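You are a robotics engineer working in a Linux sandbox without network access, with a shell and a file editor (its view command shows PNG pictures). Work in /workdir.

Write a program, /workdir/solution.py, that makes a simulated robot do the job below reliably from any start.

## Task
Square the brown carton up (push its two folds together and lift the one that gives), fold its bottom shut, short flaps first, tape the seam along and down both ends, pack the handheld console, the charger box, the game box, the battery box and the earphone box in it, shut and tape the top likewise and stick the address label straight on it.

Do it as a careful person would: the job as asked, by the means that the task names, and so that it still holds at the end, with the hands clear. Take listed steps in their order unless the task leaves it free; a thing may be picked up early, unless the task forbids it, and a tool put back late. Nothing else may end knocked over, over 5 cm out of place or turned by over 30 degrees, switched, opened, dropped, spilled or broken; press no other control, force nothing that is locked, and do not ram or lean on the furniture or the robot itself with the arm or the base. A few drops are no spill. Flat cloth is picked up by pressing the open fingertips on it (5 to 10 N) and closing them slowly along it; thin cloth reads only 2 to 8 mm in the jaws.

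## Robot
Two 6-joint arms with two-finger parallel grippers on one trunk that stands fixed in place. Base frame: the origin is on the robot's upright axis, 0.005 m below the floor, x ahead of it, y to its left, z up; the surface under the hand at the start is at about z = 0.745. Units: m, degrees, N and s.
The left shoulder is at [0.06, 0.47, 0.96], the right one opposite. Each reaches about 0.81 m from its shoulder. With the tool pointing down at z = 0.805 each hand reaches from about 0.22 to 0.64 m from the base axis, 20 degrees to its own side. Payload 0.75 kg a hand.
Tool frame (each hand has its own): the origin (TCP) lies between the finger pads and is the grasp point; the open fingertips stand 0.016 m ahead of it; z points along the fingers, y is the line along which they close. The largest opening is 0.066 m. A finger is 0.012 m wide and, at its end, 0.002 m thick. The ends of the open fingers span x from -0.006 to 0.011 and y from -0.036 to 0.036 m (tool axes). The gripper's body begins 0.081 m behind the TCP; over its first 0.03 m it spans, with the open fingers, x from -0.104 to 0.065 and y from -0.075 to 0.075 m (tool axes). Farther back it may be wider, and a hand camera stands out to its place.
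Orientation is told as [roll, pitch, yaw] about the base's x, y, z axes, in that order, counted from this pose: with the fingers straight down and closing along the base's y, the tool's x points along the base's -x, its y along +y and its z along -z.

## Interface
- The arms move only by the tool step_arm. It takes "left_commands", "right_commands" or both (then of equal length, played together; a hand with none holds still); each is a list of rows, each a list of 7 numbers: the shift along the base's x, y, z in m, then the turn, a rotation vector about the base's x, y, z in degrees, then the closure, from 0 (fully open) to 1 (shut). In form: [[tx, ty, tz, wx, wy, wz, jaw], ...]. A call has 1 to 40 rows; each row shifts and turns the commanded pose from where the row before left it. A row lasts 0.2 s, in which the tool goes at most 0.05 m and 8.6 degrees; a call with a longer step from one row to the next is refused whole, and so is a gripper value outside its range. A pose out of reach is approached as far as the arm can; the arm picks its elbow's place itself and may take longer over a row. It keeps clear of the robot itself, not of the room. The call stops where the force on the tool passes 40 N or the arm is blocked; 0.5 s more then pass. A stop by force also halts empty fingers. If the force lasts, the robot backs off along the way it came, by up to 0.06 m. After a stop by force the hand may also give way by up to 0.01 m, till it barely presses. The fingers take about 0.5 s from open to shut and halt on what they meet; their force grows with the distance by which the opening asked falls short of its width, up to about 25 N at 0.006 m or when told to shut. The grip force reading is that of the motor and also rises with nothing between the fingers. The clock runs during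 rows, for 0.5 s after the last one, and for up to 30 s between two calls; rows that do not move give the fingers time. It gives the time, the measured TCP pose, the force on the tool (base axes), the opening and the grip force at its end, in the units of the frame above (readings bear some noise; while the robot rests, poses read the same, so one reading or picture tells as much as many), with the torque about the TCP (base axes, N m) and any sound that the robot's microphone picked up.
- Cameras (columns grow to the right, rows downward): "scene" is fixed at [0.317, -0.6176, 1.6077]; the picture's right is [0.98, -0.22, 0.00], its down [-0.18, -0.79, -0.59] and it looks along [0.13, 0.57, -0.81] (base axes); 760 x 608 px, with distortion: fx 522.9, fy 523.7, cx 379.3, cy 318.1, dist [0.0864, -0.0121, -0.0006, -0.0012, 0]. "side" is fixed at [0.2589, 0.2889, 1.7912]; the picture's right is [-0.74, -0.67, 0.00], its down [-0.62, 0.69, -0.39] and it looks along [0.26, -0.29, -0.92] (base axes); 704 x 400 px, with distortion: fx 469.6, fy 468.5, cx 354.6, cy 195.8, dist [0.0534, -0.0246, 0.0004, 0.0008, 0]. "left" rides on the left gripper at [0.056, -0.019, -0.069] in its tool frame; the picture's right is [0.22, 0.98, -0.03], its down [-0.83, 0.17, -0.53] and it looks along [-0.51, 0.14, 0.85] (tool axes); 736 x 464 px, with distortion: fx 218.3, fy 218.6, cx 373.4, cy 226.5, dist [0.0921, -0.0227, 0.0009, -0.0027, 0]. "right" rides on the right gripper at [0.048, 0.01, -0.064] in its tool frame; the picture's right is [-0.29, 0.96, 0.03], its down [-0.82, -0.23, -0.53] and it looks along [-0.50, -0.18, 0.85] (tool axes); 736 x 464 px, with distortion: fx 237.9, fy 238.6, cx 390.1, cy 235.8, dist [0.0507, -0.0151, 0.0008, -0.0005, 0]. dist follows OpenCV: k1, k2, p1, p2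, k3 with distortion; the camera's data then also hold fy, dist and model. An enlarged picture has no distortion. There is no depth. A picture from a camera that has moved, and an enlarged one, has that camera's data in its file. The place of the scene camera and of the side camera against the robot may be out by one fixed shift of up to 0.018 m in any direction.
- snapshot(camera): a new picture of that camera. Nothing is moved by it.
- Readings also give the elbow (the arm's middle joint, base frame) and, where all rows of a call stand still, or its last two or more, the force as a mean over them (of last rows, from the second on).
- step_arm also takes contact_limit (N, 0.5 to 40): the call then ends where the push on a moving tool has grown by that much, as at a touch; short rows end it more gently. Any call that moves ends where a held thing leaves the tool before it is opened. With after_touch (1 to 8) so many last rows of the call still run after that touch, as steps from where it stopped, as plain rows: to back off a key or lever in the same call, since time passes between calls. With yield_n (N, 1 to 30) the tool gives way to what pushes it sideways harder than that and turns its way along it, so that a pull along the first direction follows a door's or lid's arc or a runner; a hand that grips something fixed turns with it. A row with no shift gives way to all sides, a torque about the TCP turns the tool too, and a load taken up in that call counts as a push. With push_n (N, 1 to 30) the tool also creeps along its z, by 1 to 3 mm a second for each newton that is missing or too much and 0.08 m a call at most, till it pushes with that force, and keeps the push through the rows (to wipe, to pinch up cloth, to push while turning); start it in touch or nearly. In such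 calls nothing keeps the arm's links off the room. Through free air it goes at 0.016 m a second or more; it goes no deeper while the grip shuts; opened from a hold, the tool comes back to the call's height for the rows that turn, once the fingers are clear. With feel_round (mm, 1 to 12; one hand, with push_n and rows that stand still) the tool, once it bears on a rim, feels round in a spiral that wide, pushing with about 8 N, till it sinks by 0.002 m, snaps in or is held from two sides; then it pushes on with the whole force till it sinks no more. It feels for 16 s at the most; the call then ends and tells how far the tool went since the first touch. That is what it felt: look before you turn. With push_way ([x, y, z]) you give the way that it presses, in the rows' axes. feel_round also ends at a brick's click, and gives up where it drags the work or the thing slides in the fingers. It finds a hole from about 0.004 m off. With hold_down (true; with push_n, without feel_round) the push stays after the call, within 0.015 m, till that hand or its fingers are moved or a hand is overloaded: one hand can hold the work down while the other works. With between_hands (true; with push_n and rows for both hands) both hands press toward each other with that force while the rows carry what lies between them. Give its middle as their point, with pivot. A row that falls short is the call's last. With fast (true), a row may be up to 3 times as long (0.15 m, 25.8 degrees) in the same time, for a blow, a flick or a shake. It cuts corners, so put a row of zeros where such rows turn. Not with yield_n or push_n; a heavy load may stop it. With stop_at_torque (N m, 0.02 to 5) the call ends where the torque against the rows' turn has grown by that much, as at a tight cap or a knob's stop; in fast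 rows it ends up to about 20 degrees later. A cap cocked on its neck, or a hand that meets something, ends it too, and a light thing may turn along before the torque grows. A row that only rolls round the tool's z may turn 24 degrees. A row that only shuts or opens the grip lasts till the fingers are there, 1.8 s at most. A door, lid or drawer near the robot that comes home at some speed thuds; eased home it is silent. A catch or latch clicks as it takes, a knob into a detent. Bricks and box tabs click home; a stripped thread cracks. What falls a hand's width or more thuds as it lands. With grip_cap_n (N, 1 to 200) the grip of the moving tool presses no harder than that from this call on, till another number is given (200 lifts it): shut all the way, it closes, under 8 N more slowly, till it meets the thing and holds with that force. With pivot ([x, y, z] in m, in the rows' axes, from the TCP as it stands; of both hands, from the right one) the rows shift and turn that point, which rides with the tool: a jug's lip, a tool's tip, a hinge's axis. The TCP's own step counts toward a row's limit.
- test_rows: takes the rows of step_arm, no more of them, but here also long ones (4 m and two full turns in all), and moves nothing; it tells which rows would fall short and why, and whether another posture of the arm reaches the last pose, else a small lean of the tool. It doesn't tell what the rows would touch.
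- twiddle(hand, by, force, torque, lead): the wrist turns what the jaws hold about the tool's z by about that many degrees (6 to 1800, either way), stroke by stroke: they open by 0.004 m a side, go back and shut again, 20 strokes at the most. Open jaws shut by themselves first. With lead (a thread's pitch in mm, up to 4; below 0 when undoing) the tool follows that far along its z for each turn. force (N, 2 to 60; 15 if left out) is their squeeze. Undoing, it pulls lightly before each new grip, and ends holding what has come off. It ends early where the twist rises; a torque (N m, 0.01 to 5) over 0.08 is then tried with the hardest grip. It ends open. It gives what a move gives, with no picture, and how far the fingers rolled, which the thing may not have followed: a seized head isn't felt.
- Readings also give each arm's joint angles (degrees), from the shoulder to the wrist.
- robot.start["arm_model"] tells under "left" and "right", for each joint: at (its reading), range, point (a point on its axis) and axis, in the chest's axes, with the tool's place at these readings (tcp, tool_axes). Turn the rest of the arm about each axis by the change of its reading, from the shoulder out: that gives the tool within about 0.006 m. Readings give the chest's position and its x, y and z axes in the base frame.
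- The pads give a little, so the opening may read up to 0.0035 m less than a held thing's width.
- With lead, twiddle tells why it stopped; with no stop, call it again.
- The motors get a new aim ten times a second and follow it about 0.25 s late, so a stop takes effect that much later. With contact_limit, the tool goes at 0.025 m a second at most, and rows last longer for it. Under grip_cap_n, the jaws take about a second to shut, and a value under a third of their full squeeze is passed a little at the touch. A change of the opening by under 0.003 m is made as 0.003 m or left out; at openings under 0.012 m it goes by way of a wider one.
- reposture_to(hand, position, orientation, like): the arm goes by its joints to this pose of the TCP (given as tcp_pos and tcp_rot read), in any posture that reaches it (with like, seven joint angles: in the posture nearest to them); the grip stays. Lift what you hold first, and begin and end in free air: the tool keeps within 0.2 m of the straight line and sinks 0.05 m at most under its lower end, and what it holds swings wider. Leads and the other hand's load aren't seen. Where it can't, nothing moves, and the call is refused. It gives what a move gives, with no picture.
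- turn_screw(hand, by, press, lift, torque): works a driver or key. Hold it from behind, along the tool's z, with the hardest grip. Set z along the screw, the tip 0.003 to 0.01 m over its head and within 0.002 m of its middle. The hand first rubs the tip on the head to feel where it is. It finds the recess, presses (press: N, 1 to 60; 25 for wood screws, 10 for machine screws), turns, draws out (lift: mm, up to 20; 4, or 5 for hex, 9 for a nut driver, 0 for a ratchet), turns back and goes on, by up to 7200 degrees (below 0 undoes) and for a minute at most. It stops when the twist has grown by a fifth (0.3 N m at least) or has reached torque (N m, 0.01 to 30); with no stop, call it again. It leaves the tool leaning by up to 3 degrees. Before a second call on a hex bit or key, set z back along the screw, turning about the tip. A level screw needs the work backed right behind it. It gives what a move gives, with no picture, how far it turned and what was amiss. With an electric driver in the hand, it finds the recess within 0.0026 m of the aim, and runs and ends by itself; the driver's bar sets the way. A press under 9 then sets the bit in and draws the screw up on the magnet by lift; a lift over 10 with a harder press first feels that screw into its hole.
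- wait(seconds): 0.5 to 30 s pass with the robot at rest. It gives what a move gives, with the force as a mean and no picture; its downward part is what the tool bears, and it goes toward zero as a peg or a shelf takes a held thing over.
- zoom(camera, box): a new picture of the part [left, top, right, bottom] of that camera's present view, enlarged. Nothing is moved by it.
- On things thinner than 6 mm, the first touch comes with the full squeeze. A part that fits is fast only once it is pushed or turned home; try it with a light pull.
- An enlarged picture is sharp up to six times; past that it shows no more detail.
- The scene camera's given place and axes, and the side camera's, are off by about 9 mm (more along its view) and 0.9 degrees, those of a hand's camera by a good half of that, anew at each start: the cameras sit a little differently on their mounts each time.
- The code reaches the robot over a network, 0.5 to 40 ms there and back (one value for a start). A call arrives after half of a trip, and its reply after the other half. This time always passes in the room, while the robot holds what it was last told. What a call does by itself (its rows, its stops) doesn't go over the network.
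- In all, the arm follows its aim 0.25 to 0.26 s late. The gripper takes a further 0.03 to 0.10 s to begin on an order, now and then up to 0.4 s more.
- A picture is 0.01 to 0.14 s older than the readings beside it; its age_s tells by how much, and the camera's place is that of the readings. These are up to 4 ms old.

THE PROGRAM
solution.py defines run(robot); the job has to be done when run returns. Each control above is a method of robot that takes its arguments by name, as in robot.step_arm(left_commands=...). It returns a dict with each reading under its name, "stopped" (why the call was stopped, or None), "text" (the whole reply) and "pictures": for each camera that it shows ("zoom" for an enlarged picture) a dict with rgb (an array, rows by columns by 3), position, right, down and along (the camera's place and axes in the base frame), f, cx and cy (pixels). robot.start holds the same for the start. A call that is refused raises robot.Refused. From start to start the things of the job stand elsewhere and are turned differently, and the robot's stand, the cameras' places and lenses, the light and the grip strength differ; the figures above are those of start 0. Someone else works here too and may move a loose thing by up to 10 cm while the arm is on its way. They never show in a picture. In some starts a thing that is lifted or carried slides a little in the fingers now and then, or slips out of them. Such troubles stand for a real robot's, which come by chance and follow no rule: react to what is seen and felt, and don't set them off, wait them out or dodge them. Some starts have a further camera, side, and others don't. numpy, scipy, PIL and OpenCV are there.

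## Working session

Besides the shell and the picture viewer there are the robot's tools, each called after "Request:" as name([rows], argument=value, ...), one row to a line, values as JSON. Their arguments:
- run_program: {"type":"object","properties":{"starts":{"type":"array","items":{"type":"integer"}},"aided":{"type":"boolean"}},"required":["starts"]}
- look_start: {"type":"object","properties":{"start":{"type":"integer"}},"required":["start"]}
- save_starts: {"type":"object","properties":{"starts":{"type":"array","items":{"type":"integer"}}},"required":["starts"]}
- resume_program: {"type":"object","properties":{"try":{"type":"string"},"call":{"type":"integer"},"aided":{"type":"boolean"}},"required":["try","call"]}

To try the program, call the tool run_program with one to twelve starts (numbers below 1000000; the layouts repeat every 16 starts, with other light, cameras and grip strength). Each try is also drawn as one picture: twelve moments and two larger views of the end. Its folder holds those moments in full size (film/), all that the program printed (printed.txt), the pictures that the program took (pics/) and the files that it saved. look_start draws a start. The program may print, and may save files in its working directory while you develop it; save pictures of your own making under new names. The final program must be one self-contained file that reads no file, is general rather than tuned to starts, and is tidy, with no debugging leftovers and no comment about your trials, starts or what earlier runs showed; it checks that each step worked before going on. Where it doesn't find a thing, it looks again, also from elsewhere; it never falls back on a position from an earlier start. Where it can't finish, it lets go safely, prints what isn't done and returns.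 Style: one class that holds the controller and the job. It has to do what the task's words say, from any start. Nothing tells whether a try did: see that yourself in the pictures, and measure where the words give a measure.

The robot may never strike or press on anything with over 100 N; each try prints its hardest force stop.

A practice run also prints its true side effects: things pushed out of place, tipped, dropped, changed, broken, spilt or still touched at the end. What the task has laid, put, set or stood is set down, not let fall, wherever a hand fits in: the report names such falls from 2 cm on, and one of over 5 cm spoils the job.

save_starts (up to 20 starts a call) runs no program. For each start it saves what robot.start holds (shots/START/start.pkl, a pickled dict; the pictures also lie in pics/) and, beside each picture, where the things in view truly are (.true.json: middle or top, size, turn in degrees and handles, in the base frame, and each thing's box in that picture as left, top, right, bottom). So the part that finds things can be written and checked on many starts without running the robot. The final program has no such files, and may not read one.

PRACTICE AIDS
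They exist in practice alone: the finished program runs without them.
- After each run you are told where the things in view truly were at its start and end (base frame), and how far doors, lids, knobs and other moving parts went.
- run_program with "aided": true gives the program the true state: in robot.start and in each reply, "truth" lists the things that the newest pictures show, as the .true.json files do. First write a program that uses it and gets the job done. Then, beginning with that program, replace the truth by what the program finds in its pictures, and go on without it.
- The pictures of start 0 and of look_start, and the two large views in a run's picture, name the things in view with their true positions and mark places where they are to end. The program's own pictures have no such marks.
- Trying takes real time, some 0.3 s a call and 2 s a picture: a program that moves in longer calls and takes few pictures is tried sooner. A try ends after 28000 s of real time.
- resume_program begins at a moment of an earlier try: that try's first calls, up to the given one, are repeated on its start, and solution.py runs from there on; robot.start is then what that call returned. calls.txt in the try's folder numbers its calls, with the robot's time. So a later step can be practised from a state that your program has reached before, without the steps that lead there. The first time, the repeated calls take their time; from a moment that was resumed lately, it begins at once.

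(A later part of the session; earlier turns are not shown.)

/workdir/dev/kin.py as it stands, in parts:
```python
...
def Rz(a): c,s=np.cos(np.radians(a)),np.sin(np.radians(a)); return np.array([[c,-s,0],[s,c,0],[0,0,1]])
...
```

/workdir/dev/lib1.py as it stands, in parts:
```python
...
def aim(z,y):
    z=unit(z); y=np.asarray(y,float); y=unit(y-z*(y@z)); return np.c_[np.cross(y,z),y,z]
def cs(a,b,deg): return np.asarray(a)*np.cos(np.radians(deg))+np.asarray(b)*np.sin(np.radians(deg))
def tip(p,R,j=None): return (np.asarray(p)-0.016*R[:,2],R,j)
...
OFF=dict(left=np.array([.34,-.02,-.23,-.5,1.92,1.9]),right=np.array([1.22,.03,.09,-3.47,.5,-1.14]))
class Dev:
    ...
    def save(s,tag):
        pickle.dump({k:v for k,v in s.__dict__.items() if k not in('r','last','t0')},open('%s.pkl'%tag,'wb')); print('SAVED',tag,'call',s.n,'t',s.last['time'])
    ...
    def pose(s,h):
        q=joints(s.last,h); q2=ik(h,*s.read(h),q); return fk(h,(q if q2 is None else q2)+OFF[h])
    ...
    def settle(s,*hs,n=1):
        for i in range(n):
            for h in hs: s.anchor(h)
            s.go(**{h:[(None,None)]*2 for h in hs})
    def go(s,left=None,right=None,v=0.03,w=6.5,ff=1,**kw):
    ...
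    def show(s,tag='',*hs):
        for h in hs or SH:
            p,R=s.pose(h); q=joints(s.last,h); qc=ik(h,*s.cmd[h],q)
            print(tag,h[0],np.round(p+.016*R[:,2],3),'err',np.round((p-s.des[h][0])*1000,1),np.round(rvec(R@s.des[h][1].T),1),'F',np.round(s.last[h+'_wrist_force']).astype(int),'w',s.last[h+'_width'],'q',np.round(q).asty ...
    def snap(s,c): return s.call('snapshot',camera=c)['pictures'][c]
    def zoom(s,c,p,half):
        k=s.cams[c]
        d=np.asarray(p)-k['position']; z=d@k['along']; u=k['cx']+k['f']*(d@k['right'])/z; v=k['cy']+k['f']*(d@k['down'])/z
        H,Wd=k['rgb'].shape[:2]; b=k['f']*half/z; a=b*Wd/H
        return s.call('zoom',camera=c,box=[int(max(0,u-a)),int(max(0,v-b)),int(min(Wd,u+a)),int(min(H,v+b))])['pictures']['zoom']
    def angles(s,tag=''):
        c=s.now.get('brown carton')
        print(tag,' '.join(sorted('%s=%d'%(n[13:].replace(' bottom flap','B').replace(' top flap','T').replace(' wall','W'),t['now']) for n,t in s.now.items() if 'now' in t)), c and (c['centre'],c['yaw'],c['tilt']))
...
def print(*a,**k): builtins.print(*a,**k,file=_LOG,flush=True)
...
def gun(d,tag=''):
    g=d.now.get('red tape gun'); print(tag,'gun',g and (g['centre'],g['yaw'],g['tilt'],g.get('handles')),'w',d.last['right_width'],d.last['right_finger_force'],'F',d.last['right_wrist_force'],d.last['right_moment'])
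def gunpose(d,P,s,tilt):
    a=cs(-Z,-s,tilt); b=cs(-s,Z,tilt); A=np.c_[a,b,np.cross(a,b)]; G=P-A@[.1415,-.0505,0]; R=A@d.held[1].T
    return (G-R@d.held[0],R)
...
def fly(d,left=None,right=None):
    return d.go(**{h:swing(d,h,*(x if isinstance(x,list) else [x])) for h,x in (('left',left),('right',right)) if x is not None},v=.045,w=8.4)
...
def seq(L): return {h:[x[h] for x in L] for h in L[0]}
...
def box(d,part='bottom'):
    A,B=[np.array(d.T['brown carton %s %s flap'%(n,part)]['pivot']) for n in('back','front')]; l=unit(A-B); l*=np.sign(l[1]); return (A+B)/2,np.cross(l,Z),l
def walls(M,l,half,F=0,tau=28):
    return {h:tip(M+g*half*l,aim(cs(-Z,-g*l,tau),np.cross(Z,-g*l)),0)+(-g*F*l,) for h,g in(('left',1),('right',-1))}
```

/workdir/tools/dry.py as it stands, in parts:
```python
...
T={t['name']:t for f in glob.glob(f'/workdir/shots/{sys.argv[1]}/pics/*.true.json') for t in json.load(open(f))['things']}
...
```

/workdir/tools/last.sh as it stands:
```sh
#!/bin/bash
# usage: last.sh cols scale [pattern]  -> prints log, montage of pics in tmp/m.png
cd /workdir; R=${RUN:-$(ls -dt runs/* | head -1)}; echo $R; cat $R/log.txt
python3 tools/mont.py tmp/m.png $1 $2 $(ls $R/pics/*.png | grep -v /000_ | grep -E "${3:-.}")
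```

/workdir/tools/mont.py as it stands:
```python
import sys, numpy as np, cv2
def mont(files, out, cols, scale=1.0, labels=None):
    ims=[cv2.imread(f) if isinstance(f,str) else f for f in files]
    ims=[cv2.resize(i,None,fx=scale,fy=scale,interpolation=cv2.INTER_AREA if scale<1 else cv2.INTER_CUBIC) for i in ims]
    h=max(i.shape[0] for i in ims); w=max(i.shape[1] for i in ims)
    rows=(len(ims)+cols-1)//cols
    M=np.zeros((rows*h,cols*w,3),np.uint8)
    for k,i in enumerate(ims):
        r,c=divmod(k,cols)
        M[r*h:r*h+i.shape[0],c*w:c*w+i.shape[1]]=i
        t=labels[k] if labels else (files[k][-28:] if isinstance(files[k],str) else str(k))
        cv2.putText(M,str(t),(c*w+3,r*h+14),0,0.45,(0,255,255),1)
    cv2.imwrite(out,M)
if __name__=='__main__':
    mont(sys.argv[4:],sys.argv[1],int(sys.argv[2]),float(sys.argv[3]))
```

View /workdir/tmp/m.png

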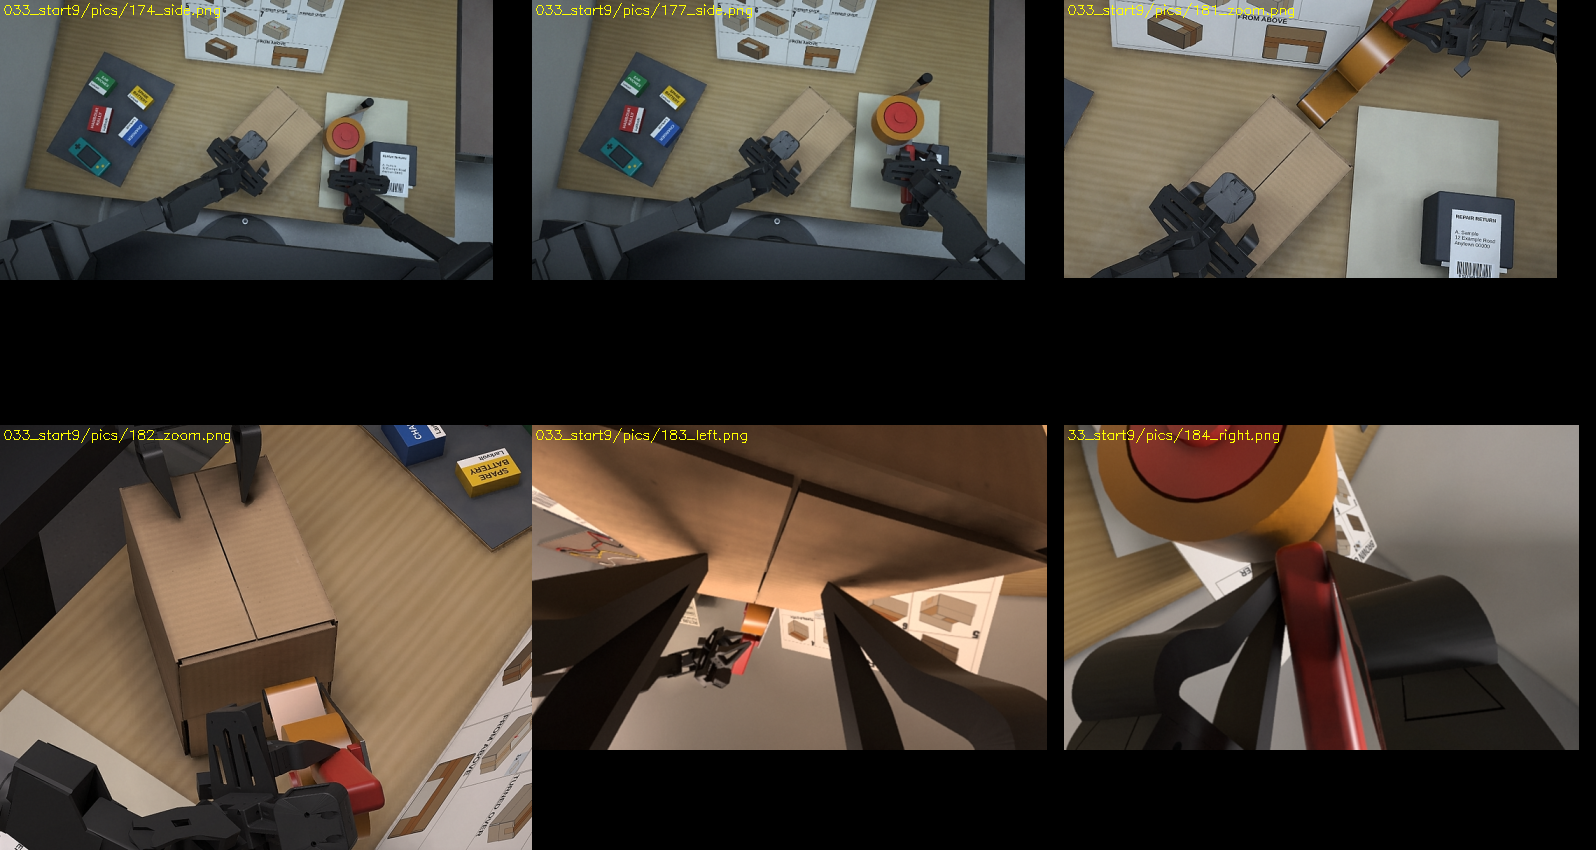

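```bash
cd /workdir && cat >> dev/lib1.py <<'E'
def regrip(d,tag=''):
    g=d.now.get('red tape gun')
    if not g: return
    p,R=d.pose('right'); G=R.T@(g['centre']-p); H=R.T@(g['handles'][0]-p)
    if not hasattr(d,'held0'): d.held0=d.held
    A=d.held0[1]; r=Rot.align_vectors([H-G],[A@[-.094,-.0172,0]])[0]; d.held=(G,r.as_matrix()@A)
    P=p+R@(G+d.held[1]@[.1415,-.0505,0]); M,e,l=box(d); B=np.c_[e,l,Z]
    print(tag,'slip(abc)',np.round(A.T@r.as_rotvec(degrees=True),1),'roller',np.round((P-M)@B*1e3),'F',np.round(d.last['right_wrist_force']@B),'w',d.last['right_width'],'box',M,round(np.degrees(np.arctan2(e[1],e[0]))),[d.T['brown carton %s bottom flap'%n]['now'] for n in('back','front')],[n for n in d.now if 'tape' in n and 'gun' not in n])
E
cat > dev/e23.py <<'E'
def run(robot):
    d=Dev(robot,'033_start9/b'); d.snap('side'); regrip(d); M,e,l=box(d)
    def to(u,h,t,F=0*Z,pic=0):
        d.go(right=gunpose(d,M+u*e+h*Z,-e,t)+(None,5*Z+F),v=.008,w=4); held=d.held
        if pic: d.zoom('scene',M+.08*e,.1); d.zoom('side',M+.13*e,.14)
        regrip(d,(u,h,t))
        if F.any(): d.held=held
    to(.14,-.05,-35); to(.13,-.05,-35); to(.125,-.05,-35,-3*e); to(.125,-.05,-35,-6*e,1); d.save('a')
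    to(.125,-.03,-33,-6*e); to(.125,-.005,-28,-6*e,1); to(.121,.008,-20,-4*e-5*Z); to(.11,.014,-10,-8*Z,1); to(.08,.014,5,-8*Z);  to(.05,.014,15,-8*Z,1); d.save('b')
E
cat dev/lib1.py dev/e23.py > solution.py; python3 tools/dry.py 9 033_start9/b 2>&1 | tail -1
```

```text
dry ok, 18 s
```

Request:
resume_program(try="033_start9", call=142, aided=true)

```text
start 9: the program ran to its end; ended at 270 s after 19 calls; force stops 1, the hardest at 40 N; side effects: pk gun is still touched; pk carton back bottom is still touched; pk carton front bottom is still touched; picture: runs/034_start9/film.png
truly, at the start (base frame, m): brown carton middle [0.445, 0.083, 0.742], turned -89.0 degrees; handheld console middle [0.365, 0.463, 0.758], turned -125.0 degrees; brown carton inside top [0.4, 0.082, 0.819], turned -89.0 degrees; charger box middle [0.446, 0.345, 0.766], turned 147.0 degrees; game box middle [0.476, 0.452, 0.758], turned -5.0 degrees; battery box middle [0.55, 0.344, 0.759], turned -125.0 degrees; earphone box middle [0.582, 0.459, 0.762], turned -120.0 degrees; address label middle [0.39, -0.376, 0.823], turned -91.0 degrees; brown carton back bottom flap middle [0.359, -0.069, 0.751], turned to 0.0 degrees (shut 90.0, open 0.0); brown carton right bottom flap middle [0.363, -0.104, 0.744], turned to -0.0 degrees (shut 90.0, open 0.0); brown carton back wall middle [0.448, -0.067, 0.751], turned to 178.0 degrees (shut 90.0, open 0.0); brown carton front bottom flap middle [0.356, 0.081, 0.742], turned to 0.0 degrees (shut 90.0, open 0.0); brown carton right wall middle [0.448, -0.102, 0.744], turned to 2.0 degrees (shut 90.0, open 0.0); brown carton left bottom flap middle [0.359, 0.116, 0.748], turned to 0.0 degrees (shut 90.0, open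 0.0); brown carton left wall middle [0.444, 0.118, 0.748], turned to 2.0 degrees (shut 90.0, open 0.0); brown carton back top flap middle [0.536, -0.065, 0.751], turned to 0.0 degrees (shut 90.0, open 0.0)
truly, at the end (base frame, m): brown carton middle [0.389, -0.093, 0.867], turned -38.0 degrees; handheld console middle [0.365, 0.463, 0.758], turned -125.0 degrees; brown carton inside top [0.436, -0.033, 0.911], turned -38.0 degrees; charger box middle [0.446, 0.345, 0.766], turned 147.0 degrees; game box middle [0.476, 0.452, 0.758], turned -5.0 degrees; battery box middle [0.55, 0.344, 0.759], turned -125.0 degrees; earphone box middle [0.582, 0.459, 0.762], turned -120.0 degrees; address label middle [0.39, -0.376, 0.823], turned -91.0 degrees; brown carton left bottom flap middle [0.378, 0.013, 0.914], turned to 89.6 degrees (shut 90.0, open 0.0); red tape gun middle [0.492, -0.068, 1.083], turned -41.0 degrees; brown carton back bottom flap middle [0.46, -0.002, 0.918], turned to 88.1 degrees (shut 90.0, open 0.0); brown carton front bottom flap middle [0.413, -0.063, 0.918], turned to 88.1 degrees (shut 90.0, open 0.0); brown carton back wall middle [0.484, 0.028, 0.867], turned to 90.0 degrees (shut 90.0, open 0.0); brown carton right bottom flap middle [0.494, -0.078, 0.914], turned to 89.6 degrees (shut 90.0, open 0.0); brown carton right wall middle [0.525, -0.101, 0.867], turned to 90.0 degrees (shut 90.0, open 0.0); brown carton back top flap middle [0.484, 0.028, 0.778], turned to 0.4 degrees (shut 90.0, open 0.0)
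truly, parts that move: brown carton back bottom flap turns from 90 (shut) to 0 (open) degrees: 0 at the start, 0 to 90.3 on the way, 88.1 at the end; brown carton right bottom flap turns from 90 (shut) to 0 (open) degrees: -0 at the start, -0 to 90 on the way, 89.6 at the end; brown carton back wall turns from 90 (shut) to 0 (open) degrees: 178 at the start, 90 to 178 on the way, 90 at the end; brown carton front bottom flap turns from 90 (shut) to 0 (open) degrees: 0 at the start, 0 to 90.3 on the way, 88.1 at the end; brown carton right wall turns from 90 (shut) to 0 (open) degrees: 2 at the start, 2 to 90 on the way, 90 at the end; brown carton left bottom flap turns from 90 (shut) to 0 (open) degrees: 0 at the start, 0 to 90 on the way, 89.6 at the end; brown carton left wall turns from 90 (shut) to 0 (open) degrees: 2 at the start, 2 to 89.9 on the way, 89.8 at the end; brown carton back top flap turns from 90 (shut) to 0 (open) degrees: 0 at the start, 0 to 1 on the way, 0.4 at the end
```

```bash
cd /workdir && tools/last.sh 4 0.55 zoom | cut -c1-200
```

```text
runs/034_start9
 slip(abc) [-0.7  4.1  0.6] roller [148.  21. -44.] F [-7. -8. -4.] w 0.0217 box [ 0.4365 -0.0325  0.917 ] -38 [90.3, 90.3] []
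(0.14, -0.05, -35) slip(abc) [-0.8  4.4  0.8] roller [134.  -3. -86.] F [ 24.  25. -10.] w 0.0217 box [ 0.4365 -0.0325  0.917 ] -38 [90.3, 90.3] []
  !! ['stopped in row 2 (right hand): the force on the tool passed its limit at 40 N (the readings are from after the stop); the commanded pose is now the measured one']
(0.13, -0.05, -35) slip(abc) [-0.8  4.2  0.6] roller [ 128.   -9. -100.] F [ -9. -11.  -4.] w 0.0217 box [ 0.4365 -0.0325  0.917 ] -38 [88.2, 88.6] []
(0.125, -0.05, -35) slip(abc) [-0.7  3.9  1.1] roller [126.  10. -38.] F [13. 11. -5.] w 0.0217 box [ 0.4365 -0.0325  0.917 ] -38 [88.0, 88.3] []
(0.125, -0.05, -35) slip(abc) [-0.7  4.   1. ] roller [125.  11. -37.] F [15. 12. -4.] w 0.0217 box [ 0.4365 -0.0325  0.917 ] -38 [88.0, 88.3] []
SAVED a call 149 t 258.9
(0.125, -0.03, -33) slip(abc) [-0.8  4.1  1.7] roller [127.  13. -22.] F [ 4.  1. -8.] w 0.0217 box [ 0.4365 -0.0325  0.917 ] -38 [88.0, 88.3] []
(0.125, -0.005, -28) slip(abc) [-0.7  3.9  2.2] roller [119.  16.   9.] F [ 3.  3. -7.] w 0.0217 box [ 0.4365 -0.0325  0.917 ] -38 [87.9, 88.2] []
(0.121, 0.008, -20) slip(abc) [-0.8  4.2  1.6] roller [116.   9.  13.] F [11. 13.  1.] w 0.0217 box [ 0.4365 -0.0325  0.917 ] -38 [87.9, 88.2] []
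(0.11, 0.014, -10) slip(abc) [-0.8  4.2  1.9] roller [116.   5.  13.] F [ 9. 13.  0.] w 0.0217 box [ 0.4365 -0.0325  0.917 ] -38 [87.9, 88.2] []
(0.08, 0.014, 5) slip(abc) [-0.7  4.1  1.3] roller [81.  3. 16.] F [ 5. 12.  1.] w 0.0217 box [ 0.4365 -0.0325  0.917 ] -38 [88.2, 88.1] []
(0.05, 0.014, 15) slip(abc) [-0.7  3.6  1.2] roller [52.  3. 16.] F [ 1. 11. -0.] w 0.0217 box [ 0.4365 -0.0325  0.917 ] -38 [88.1, 88.1] []
SAVED b call 161 t 270.2
```

View /workdir/tmp/m.png

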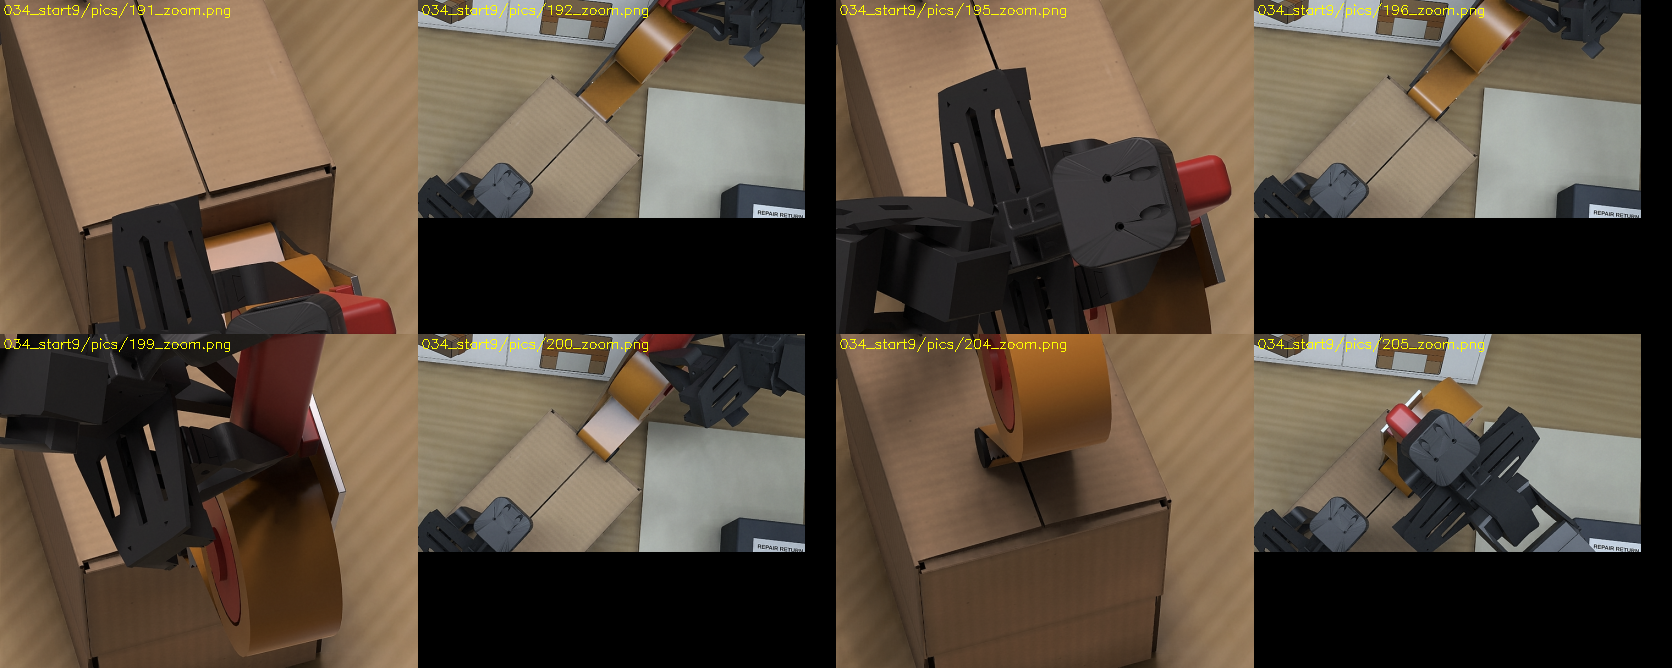

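```bash
cd /workdir && cat > dev/e23.py <<'E'
def run(robot):
    d=Dev(robot,'033_start9/b'); d.snap('side'); regrip(d); M,e,l=box(d)
    d.go(left=(d.des['left'][0]-.05*e,None),v=.008); d.angles(); M,e,l=box(d)
    def to(u,h,t,F=0*Z,pic=0):
        d.go(right=gunpose(d,M+u*e+h*Z,-e,t)+(None,5*Z+F),v=.008,w=4); held=d.held
        if pic: d.zoom('scene',M+.11*e-.03*Z,.07); d.zoom('side',M+.13*e,.1)
        regrip(d,(u,h,t)); d.show('      ','right')
        if F.any(): d.held=held
    to(.145,-.05,-45); d.settle('right'); to(.135,-.05,-45); d.save('a'); to(.125,-.05,-45,-3*e); to(.125,-.05,-45,-6*e); to(.125,-.05,-45,-9*e); to(.125,-.05,-45,-12*e,1); d.save('b')
    to(.125,-.03,-45,-12*e); to(.125,-.01,-45,-12*e,1); to(.14,.01,-20,-.1*e); to(.1,.03,15,-.1*Z,1)
E
cat dev/lib1.py dev/e23.py > solution.py; python3 tools/dry.py 9 033_start9/b 2>&1 | tail -1
```

```text
RuntimeError: unreachable right [ 0.669  -0.2205  1.006 ] None
```

Request:
resume_program(try="033_start9", call=142, aided=true)

```text
start 9: the program ran to its end; ended at 274 s after 19 calls; force stops 1, the hardest at 40 N; side effects: pk gun is still touched; pk carton back bottom is still touched; pk carton front bottom is still touched; picture: runs/035_start9/film.png
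truly, at the start (base frame, m): brown carton middle [0.445, 0.083, 0.742], turned -89.0 degrees; handheld console middle [0.365, 0.463, 0.758], turned -125.0 degrees; brown carton inside top [0.4, 0.082, 0.819], turned -89.0 degrees; charger box middle [0.446, 0.345, 0.766], turned 147.0 degrees; game box middle [0.476, 0.452, 0.758], turned -5.0 degrees; battery box middle [0.55, 0.344, 0.759], turned -125.0 degrees; earphone box middle [0.582, 0.459, 0.762], turned -120.0 degrees; address label middle [0.39, -0.376, 0.823], turned -91.0 degrees; brown carton back bottom flap middle [0.359, -0.069, 0.751], turned to 0.0 degrees (shut 90.0, open 0.0); brown carton right bottom flap middle [0.363, -0.104, 0.744], turned to -0.0 degrees (shut 90.0, open 0.0); brown carton back wall middle [0.448, -0.067, 0.751], turned to 178.0 degrees (shut 90.0, open 0.0); brown carton front bottom flap middle [0.356, 0.081, 0.742], turned to 0.0 degrees (shut 90.0, open 0.0); brown carton right wall middle [0.448, -0.102, 0.744], turned to 2.0 degrees (shut 90.0, open 0.0); brown carton left bottom flap middle [0.359, 0.116, 0.748], turned to 0.0 degrees (shut 90.0, open 0.0); brown carton left wall middle [0.444, 0.118, 0.748], turned to 2.0 degrees (shut 90.0, open 0.0); brown carton back top flap middle [0.536, -0.065, 0.751], turned to 0.0 degrees (shut 90.0, open 0.0)
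truly, at the end (base frame, m): brown carton middle [0.35, -0.061, 0.867], turned -38.0 degrees; handheld console middle [0.365, 0.463, 0.758], turned -125.0 degrees; brown carton inside top [0.397, -0.001, 0.911], turned -38.0 degrees; charger box middle [0.446, 0.345, 0.766], turned 147.0 degrees; game box middle [0.476, 0.452, 0.758], turned -5.0 degrees; battery box middle [0.55, 0.344, 0.759], turned -125.0 degrees; earphone box middle [0.582, 0.459, 0.762], turned -120.0 degrees; address label middle [0.39, -0.376, 0.823], turned -91.0 degrees; brown carton left bottom flap middle [0.339, 0.045, 0.914], turned to 88.9 degrees (shut 90.0, open 0.0); red tape gun middle [0.49, -0.064, 1.122], turned -36.0 degrees; brown carton back bottom flap middle [0.421, 0.031, 0.926], turned to 77.1 degrees (shut 90.0, open 0.0); brown carton front bottom flap middle [0.373, -0.032, 0.925], turned to 78.2 degrees (shut 90.0, open 0.0); brown carton left wall middle [0.309, 0.068, 0.867], turned to 90.1 degrees (shut 90.0, open 0.0); brown carton back wall middle [0.444, 0.06, 0.867], turned to 89.9 degrees (shut 90.0, open 0.0); brown carton right bottom flap middle [0.455, -0.046, 0.914], turned to 89.0 degrees (shut 90.0, open 0.0); brown carton left top flap middle [0.309, 0.068, 0.782], turned to -0.1 degrees (shut 90.0, open 0.0)
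truly, parts that move: brown carton back bottom flap turns from 90 (shut) to 0 (open) degrees: 0 at the start, 0 to 90.3 on the way, 77.1 at the end; brown carton right bottom flap turns from 90 (shut) to 0 (open) degrees: -0 at the start, -0 to 90 on the way, 89 at the end; brown carton back wall turns from 90 (shut) to 0 (open) degrees: 178 at the start, 89.9 to 178 on the way, 89.9 at the end; brown carton front bottom flap turns from 90 (shut) to 0 (open) degrees: 0 at the start, 0 to 90.3 on the way, 78.2 at the end; brown carton right wall turns from 90 (shut) to 0 (open) degrees: 2 at the start, 2 to 90.1 on the way, 90.1 at the end; brown carton left bottom flap turns from 90 (shut) to 0 (open) degrees: 0 at the start, 0 to 90 on the way, 88.9 at the end; brown carton left wall turns from 90 (shut) to 0 (open) degrees: 2 at the start, 2 to 90.1 on the way, 90.1 at the end; brown carton back top flap turns from 90 (shut) to 0 (open) degrees: 0 at the start, 0 to 0 on the way, 0 at the end
```

```bash
cd /workdir && tools/last.sh 3 0.6 zoom | cut -c1-200
```

```text
runs/035_start9
 slip(abc) [-0.7  4.1  0.6] roller [148.  21. -44.] F [-7. -8. -4.] w 0.0217 box [ 0.4365 -0.0325  0.917 ] -38 [90.3, 90.3] []
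 backB=90 backW=90 frontB=90 leftB=90 leftW=89 rightB=90 rightW=89 ([0.361, -0.069, 0.89], -38.0, 90)
  !! ['stopped in row 6 (right hand): the force on the tool passed its limit at 40 N (the readings are from after the stop); the commanded pose is now the measured one']
(0.145, -0.05, -45) slip(abc) [-0.8  4.1  1.4] roller [ 153.   -5. -100.] F [-5. -7. -5.] w 0.0217 box [ 0.3985 -0.001   0.939 ] -38 [87.2, 87.5] []
       r [ 0.635 -0.184  0.934] err [0. 0. 0.] [0. 0. 0.] F [-8 -2 -5] w 0.0217 q [  9  50  54  68  67 -36]
(0.135, -0.05, -45) slip(abc) [-0.8  4.6  1.3] roller [143.   9. -46.] F [10.  7. -6.] w 0.0217 box [ 0.3985 -0.0015  0.939 ] -38 [86.5, 86.8] []
       r [ 0.629 -0.171  0.994] err [ 8.  -1.7  5.9] [ 0.3 -1.2 -0.8] F [12  0 -6] w 0.0217 q [ 10  44  55  68  66 -35]
SAVED a call 147 t 260.5
(0.125, -0.05, -45) slip(abc) [-0.8  4.3  2.1] roller [143.   6. -44.] F [19. 10. -1.] w 0.0217 box [ 0.3985 -0.0015  0.939 ] -38 [86.5, 86.8] []
       r [ 0.623 -0.17   1.001] err [10.3 -7.8 13.2] [ 0.3 -2.9 -0.9] F [21 -4 -1] w 0.0217 q [ 10  41  58  68  66 -37]
  !! ['heard: rip']
(0.125, -0.05, -45) slip(abc) [-0.8  4.5  2.8] roller [126.   9. -24.] F [ 9.  7. -5.] w 0.022 box [ 0.3975 -0.001   0.917 ] -38 [77.3, 78.4] []
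       r [ 0.613 -0.155  1.001] err [ 0.8  8.  12.9] [ 0.4 -2.4  0.8] F [11  0 -5] w 0.022 q [ 12  41  58  69  66 -36]
(0.125, -0.05, -45) slip(abc) [-0.8  4.1  3.4] roller [126.   7. -26.] F [ 7.  2. -7.] w 0.022 box [ 0.3975 -0.0015  0.917 ] -38 [77.2, 78.3] []
       r [ 0.612 -0.155  1.   ] err [ 0.1  8.  12.2] [ 0.4 -2.4  1. ] F [ 6 -3 -7] w 0.022 q [ 12  41  58  68  66 -36]
(0.125, -0.05, -45) slip(abc) [-0.8  4.2  4.9] roller [127.   6. -29.] F [ 8.  1. -6.] w 0.0225 box [ 0.3975 -0.001   0.917 ] -38 [77.2, 78.3] []
       r [ 0.61  -0.153  1.   ] err [-2.2 10.  12. ] [ 0.4 -2.3  1.5] F [ 7 -4 -6] w 0.0225 q [ 12  41  58  68  66 -36]
SAVED b call 153 t 263.7
(0.125, -0.03, -45) slip(abc) [-0.8  4.6  7.1] roller [126.   7. -22.] F [ 7.  0. -9.] w 0.023 box [ 0.3975 -0.0005  0.917 ] -38 [77.2, 78.3] []
       r [ 0.608 -0.147  1.014] err [-4.3 15.3  6.1] [-0.  -2.3  2.4] F [ 5 -4 -9] w 0.023 q [ 13  41  55  67  68 -34]
  !! ['heard: rip']
(0.125, -0.01, -45) slip(abc) [-0.7  3.9  5.7] roller [118.   6.   8.] F [ 5. -0. -6.] w 0.023 box [ 0.397  -0.0005  0.917 ] -38 [77.5, 78.3] []
       r [ 0.607 -0.146  1.038] err [-4.9 16.5  9.5] [ 0.3 -1.6  1.9] F [ 4 -3 -6] w 0.023 q [ 13  40  52  66  69 -29]
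(0.14, 0.01, -20) slip(abc) [-0.8  4.4  2.8] roller [142.   4.  34.] F [ 2.  3. -6.] w 0.022 box [ 0.397  -0.0005  0.917 ] -38 [77.1, 78.2] []
       r [ 0.583 -0.134  1.106] err [3.  3.8 6.1] [0.6 0.1 0.6] F [ 4  1 -6] w 0.022 q [ 20  28  55  45  61 -27]
(0.1, 0.03, 15) slip(abc) [-0.8  4.6  1.5] roller [98.  7. 54.] F [ 2.  9. -3.] w 0.0217 box [ 0.397  -0.0005  0.917 ] -38 [77.1, 78.2] []
       r [ 0.471 -0.044  1.15 ] err [2.9 5.4 7.3] [0.6 0.6 1.2] F [ 7  6 -3] w 0.0217 q [47 13 68 -4 46 -6]
```

View /workdir/tmp/m.png

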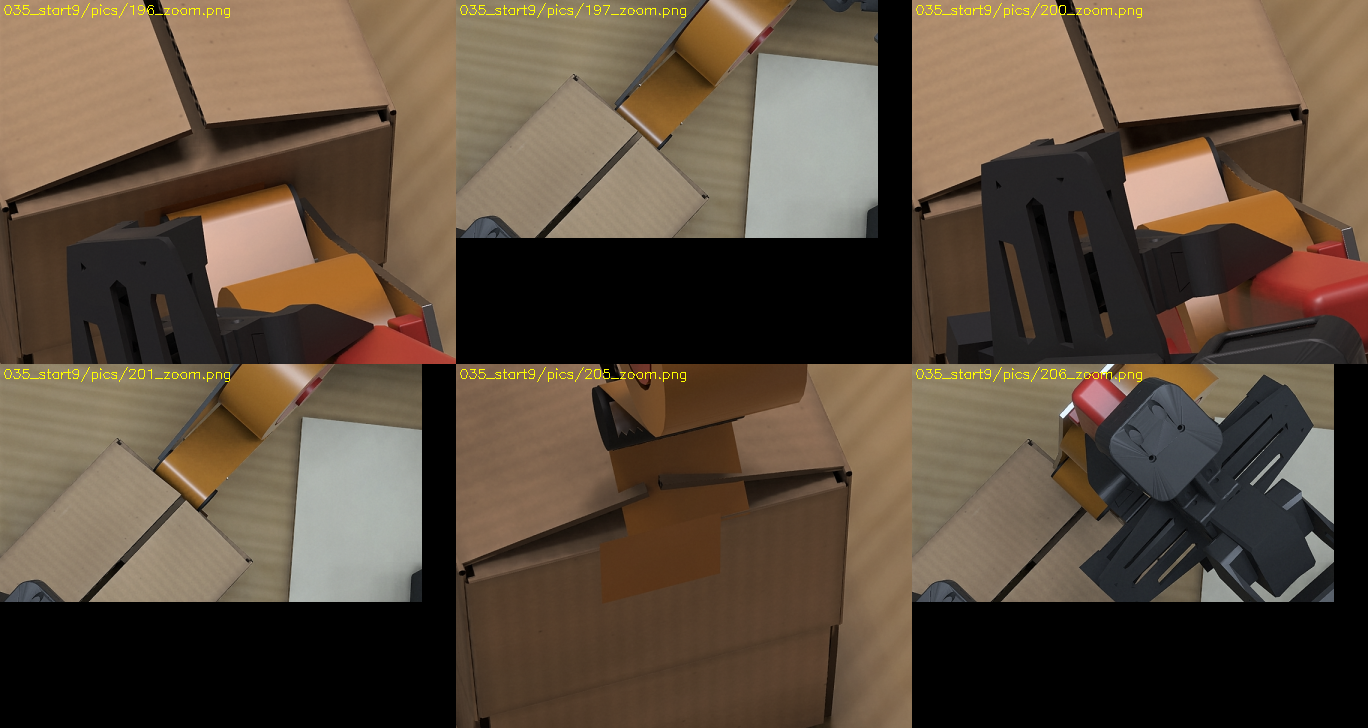

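```bash
cd /workdir
cat > dev/e24.py <<'E'
def run(robot):
    d=Dev(robot,'029_start9/b'); M,e,l=box(d); W=M-.03*Z
    fly(d,**walls(W+.06*Z,l,.11)); d.go(**walls(W,l,.095)); d.go(**walls(W,l,.0785,5),v=.01)
    M=np.r_[.385,.0,M[2]]; e=Rz(-40)@X; l=np.cross(Z,e); W1=M-.03*Z
    d.go(**seq([walls(W1+(W-W1)*a/37,Rz(a)@l,.0785,5) for a in np.linspace(37,0,10)]),w=4); d.angles(); d.go(**walls(W1,l,.095)); d.go(left=tip(W1+.095*l+.1*Z-.03*e,aim(-Z+.3*e-.1*l,e)),right=walls(W1+.1*Z,l,.1)['right']); M,e,l=box(d); print(M,e)
    R=aim(cs(-Z,e,35),l); Q=M-.04*e
    G=np.array([.45,-.258,.777]); a=Rz(-1)@X; b=np.cross(Z,a); RG=aim(cs(-Z,a,33),-b); P=G-.030*a-.017*b-.024*Z
    fly(d,left=tip(Q+.08*Z,R),right=[tip(P+.2*Z,RG,.5),tip(P-.07*RG[:,2],RG)]); d.settle('left','right')
    d.go(left=[tip(Q+.03*Z,R),tip(Q+.006*Z,R)+(-14*Z,)],right=tip(P,RG),v=.012); d.angles(); d.show(); d.snap('side'); gun(d)
    d.go(right=[(None,None,1)]*4); gun(d); p,R=d.pose('right'); d.held=(R.T@(G-p),R.T@np.c_[a,b,Z])
    d.go(right=[(p+.02*Z,None,None,5*Z),(p+.2*Z,None)],v=.02); d.snap('side'); regrip(d); d.show('','right'); d.save('a')
    fly(d,right=[gunpose(d,M+.165*e+.03*Z,-e,-20),gunpose(d,M+.15*e-.05*Z,-e,-45)]); d.settle('right'); d.show(); d.snap('side'); regrip(d)
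    def to(u,h,t,F=0*Z,pic=0):
        d.go(right=gunpose(d,M+u*e+h*Z,-e,t)+(None,5*Z+F),v=.008,w=4); held=d.held
        if pic: d.zoom('scene',M+.06*e,.12); d.zoom('side',M+.06*e,.14)
        regrip(d,(u,h,t))
        if F.any(): d.held=held
    to(.135,-.055,-45); d.save('b'); to(.125,-.055,-45,-2*e); to(.125,-.055,-45,-4*e); to(.125,-.055,-45,-6*e)
    to(.125,-.035,-45,-6*e); to(.125,-.015,-42,-6*e); to(.125,0,-38,-6*e); to(.121,.009,-30,-4*e-5*Z); to(.11,.014,-20,-8*Z); to(.09,.014,0,-8*Z);  to(.07,.014,10,-8*Z,1); d.save('c')
    d.go(left=tip(Q+.03*Z,R)+(0,),v=.01); d.angles()
    R=aim(-Z-.65*l+.45*e,l); Q=M+.06*l
    d.go(left=[tip(Q+.04*Z-.03*e,R,1),tip(Q+.02*Z,R)]); d.go(left=tip(Q+.005*Z,R)+(-12*Z,),v=.01); regrip(d); d.save('d')
    to(0,.014,15,-8*Z); to(-.06,.014,20,-8*Z); to(-.11,.014,30,-8*Z,1); d.save('e')
E
cat dev/lib1.py dev/e24.py > solution.py
```

```text
(no output)
```

Request:
resume_program(try="029_start9", call=123, aided=true)

```text
start 9: the program crashed; ended at 248 s after 13 calls; force stops 0; side effects: pk gun is still touched; pk carton back bottom is still touched; pk carton front bottom is still touched; picture: runs/036_start9/film.png
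truly, at the start (base frame, m): brown carton middle [0.445, 0.083, 0.742], turned -89.0 degrees; handheld console middle [0.365, 0.463, 0.758], turned -125.0 degrees; brown carton inside top [0.4, 0.082, 0.819], turned -89.0 degrees; charger box middle [0.446, 0.345, 0.766], turned 147.0 degrees; game box middle [0.476, 0.452, 0.758], turned -5.0 degrees; battery box middle [0.55, 0.344, 0.759], turned -125.0 degrees; earphone box middle [0.582, 0.459, 0.762], turned -120.0 degrees; address label middle [0.39, -0.376, 0.823], turned -91.0 degrees; brown carton back bottom flap middle [0.359, -0.069, 0.751], turned to 0.0 degrees (shut 90.0, open 0.0); brown carton right bottom flap middle [0.363, -0.104, 0.744], turned to -0.0 degrees (shut 90.0, open 0.0); brown carton back wall middle [0.448, -0.067, 0.751], turned to 178.0 degrees (shut 90.0, open 0.0); brown carton front bottom flap middle [0.356, 0.081, 0.742], turned to 0.0 degrees (shut 90.0, open 0.0); brown carton right wall middle [0.448, -0.102, 0.744], turned to 2.0 degrees (shut 90.0, open 0.0); brown carton left bottom flap middle [0.359, 0.116, 0.748], turned to 0.0 degrees (shut 90.0, open 0.0); brown carton left wall middle [0.444, 0.118, 0.748], turned to 2.0 degrees (shut 90.0, open 0.0); brown carton back top flap middle [0.536, -0.065, 0.751], turned to 0.0 degrees (shut 90.0, open 0.0)
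truly, at the end (base frame, m): brown carton middle [0.373, -0.085, 0.867], turned -40.0 degrees; handheld console middle [0.365, 0.463, 0.758], turned -125.0 degrees; brown carton inside top [0.422, -0.027, 0.911], turned -40.0 degrees; charger box middle [0.446, 0.345, 0.766], turned 147.0 degrees; game box middle [0.476, 0.452, 0.758], turned -5.0 degrees; battery box middle [0.55, 0.344, 0.759], turned -125.0 degrees; earphone box middle [0.582, 0.459, 0.762], turned -120.0 degrees; address label middle [0.39, -0.375, 0.823], turned -91.0 degrees; brown carton left bottom flap middle [0.366, 0.021, 0.913], turned to 90.0 degrees (shut 90.0, open 0.0); brown carton back bottom flap middle [0.447, 0.003, 0.917], turned to 90.3 degrees (shut 90.0, open 0.0); red tape gun middle [0.457, -0.256, 0.964], turned -2.0 degrees; brown carton front bottom flap middle [0.398, -0.056, 0.917], turned to 90.3 degrees (shut 90.0, open 0.0); brown carton left wall middle [0.337, 0.045, 0.867], turned to 89.8 degrees (shut 90.0, open 0.0); brown carton back wall middle [0.472, 0.032, 0.867], turned to 90.2 degrees (shut 90.0, open 0.0); brown carton right bottom flap middle [0.479, -0.074, 0.913], turned to 90.0 degrees (shut 90.0, open 0.0); brown carton left top flap middle [0.337, 0.045, 0.782], turned to 0.0 degrees (shut 90.0, open 0.0)
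truly, parts that move: brown carton back bottom flap turns from 90 (shut) to 0 (open) degrees: 0 at the start, 0 to 90.3 on the way, 90.3 at the end; brown carton right bottom flap turns from 90 (shut) to 0 (open) degrees: -0 at the start, -0 to 90 on the way, 90 at the end; brown carton back wall turns from 90 (shut) to 0 (open) degrees: 178 at the start, 90.1 to 178 on the way, 90.2 at the end; brown carton front bottom flap turns from 90 (shut) to 0 (open) degrees: 0 at the start, 0 to 90.3 on the way, 90.3 at the end; brown carton right wall turns from 90 (shut) to 0 (open) degrees: 2 at the start, 2 to 89.9 on the way, 89.9 at the end; brown carton left bottom flap turns from 90 (shut) to 0 (open) degrees: 0 at the start, 0 to 90 on the way, 90 at the end; brown carton left wall turns from 90 (shut) to 0 (open) degrees: 2 at the start, 2 to 89.9 on the way, 89.8 at the end; brown carton back top flap turns from 90 (shut) to 0 (open) degrees: 0 at the start, 0 to 1 on the way, 0.9 at the end
Traceback (most recent call last):
  File "solution.py", line 185, in run
    fly(d,right=[gunpose(d,M+.165*e+.03*Z,-e,-20),gunpose(d,M+.15*e-.05*Z,-e,-45)]); d.settle('right'); d.show(); d.snap('side'); regrip(d)
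    ~~~^^^^^^^^^^^^^^^^^^^^^^^^^^^^^^^^^^^^^^^^^^^^^^^^^^^^^^^^^^^^^^^^^^^^^^^^^^^^
  File "solution.py", line 144, in fly
    return d.go(**{h:swing(d,h,*(x if isinstance(x,list) else [x])) for h,x in (('left',left),('right',right)) if x is not None},v=.045,w=8.4)
                     ~~~~~^^^^^^^^^^^^^^^^^^^^^^^^^^^^^^^^^^^^^^^^^
  File "solution.py", line 134, in swing
    if q1 is None: raise RuntimeError('unreachable %s %s'%(h,P[0]))
                   ^^^^^^^^^^^^^^^^^^^^^^^^^^^^^^^^^^^^^^^^^^^^^^^^
RuntimeError: unreachable right [ 0.6248 -0.1848  1.107 ]
```

```bash
cd /workdir && tools/last.sh 2 0.7 zoom | cut -c1-200
```

```text
runs/036_start9
 backB=48 backT=0 backW=90 frontB=51 frontT=0 leftB=87 leftW=89 rightB=87 ([0.375, -0.083, 0.867], -40.0, 90)
[ 0.4225 -0.027   0.917 ] [ 0.7661 -0.6427  0.    ]
 backB=90 backW=90 frontB=90 leftB=90 leftW=89 ([0.373, -0.085, 0.867], -40.0, 90)
 l [ 0.391 -0.     0.925] err [-0.9  1.2  1.6] [-0.2 -0.4 -0.2] F [ 2 -4 23] w 0.0648 q [-59  24  88  19  34 -32]
 r [ 0.422 -0.273  0.758] err [1.9 1.2 4.5] [ 0.1 -0.4  0.1] F [-12  -4  14] w 0.033 q [ 38  25 129 -88  20 -52]
 gun ([0.45, -0.258, 0.777], -1.0, 0, [[0.356, -0.274, 0.777]]) w 0.033 0.0 F [-12.1, -4.4, 13.5] [-0.87, 0.24, -0.43]
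 gun ([0.451, -0.255, 0.777], -2.0, 0, [[0.357, -0.269, 0.777]]) w 0.022 24.0 F [-10.2, -2.8, 16.2] [-1.08, 0.7, -0.67]
 slip(abc) [-3.  16.2  0.8] roller [ 312. -107.    8.] F [ 1.  0. -9.] w 0.022 box [ 0.4225 -0.0265  0.917 ] -40 [90.3, 90.3] []
 r [ 0.425 -0.275  0.955] err [ 2.2 -2.  -2.7] [-0.6  0.3 -0.2] F [ 1  0 -9] w 0.022 q [  38   -3  117  -28   43 -120]
SAVED a call 136 t 248.1Traceback (most recent call last):
  File "/workdir/tools/mont.py", line 15, in <module>
    mont(sys.argv[4:],sys.argv[1],int(sys.argv[2]),float(sys.argv[3]))
    ~~~~^^^^^^^^^^^^^^^^^^^^^^^^^^^^^^^^^^^^^^^^^^^^^^^^^^^^^^^^^^^^^^
  File "/workdir/tools/mont.py", line 5, in mont
    h=max(i.shape[0] for i in ims); w=max(i.shape[1] for i in ims)
ValueError: max() iterable argument is empty
```

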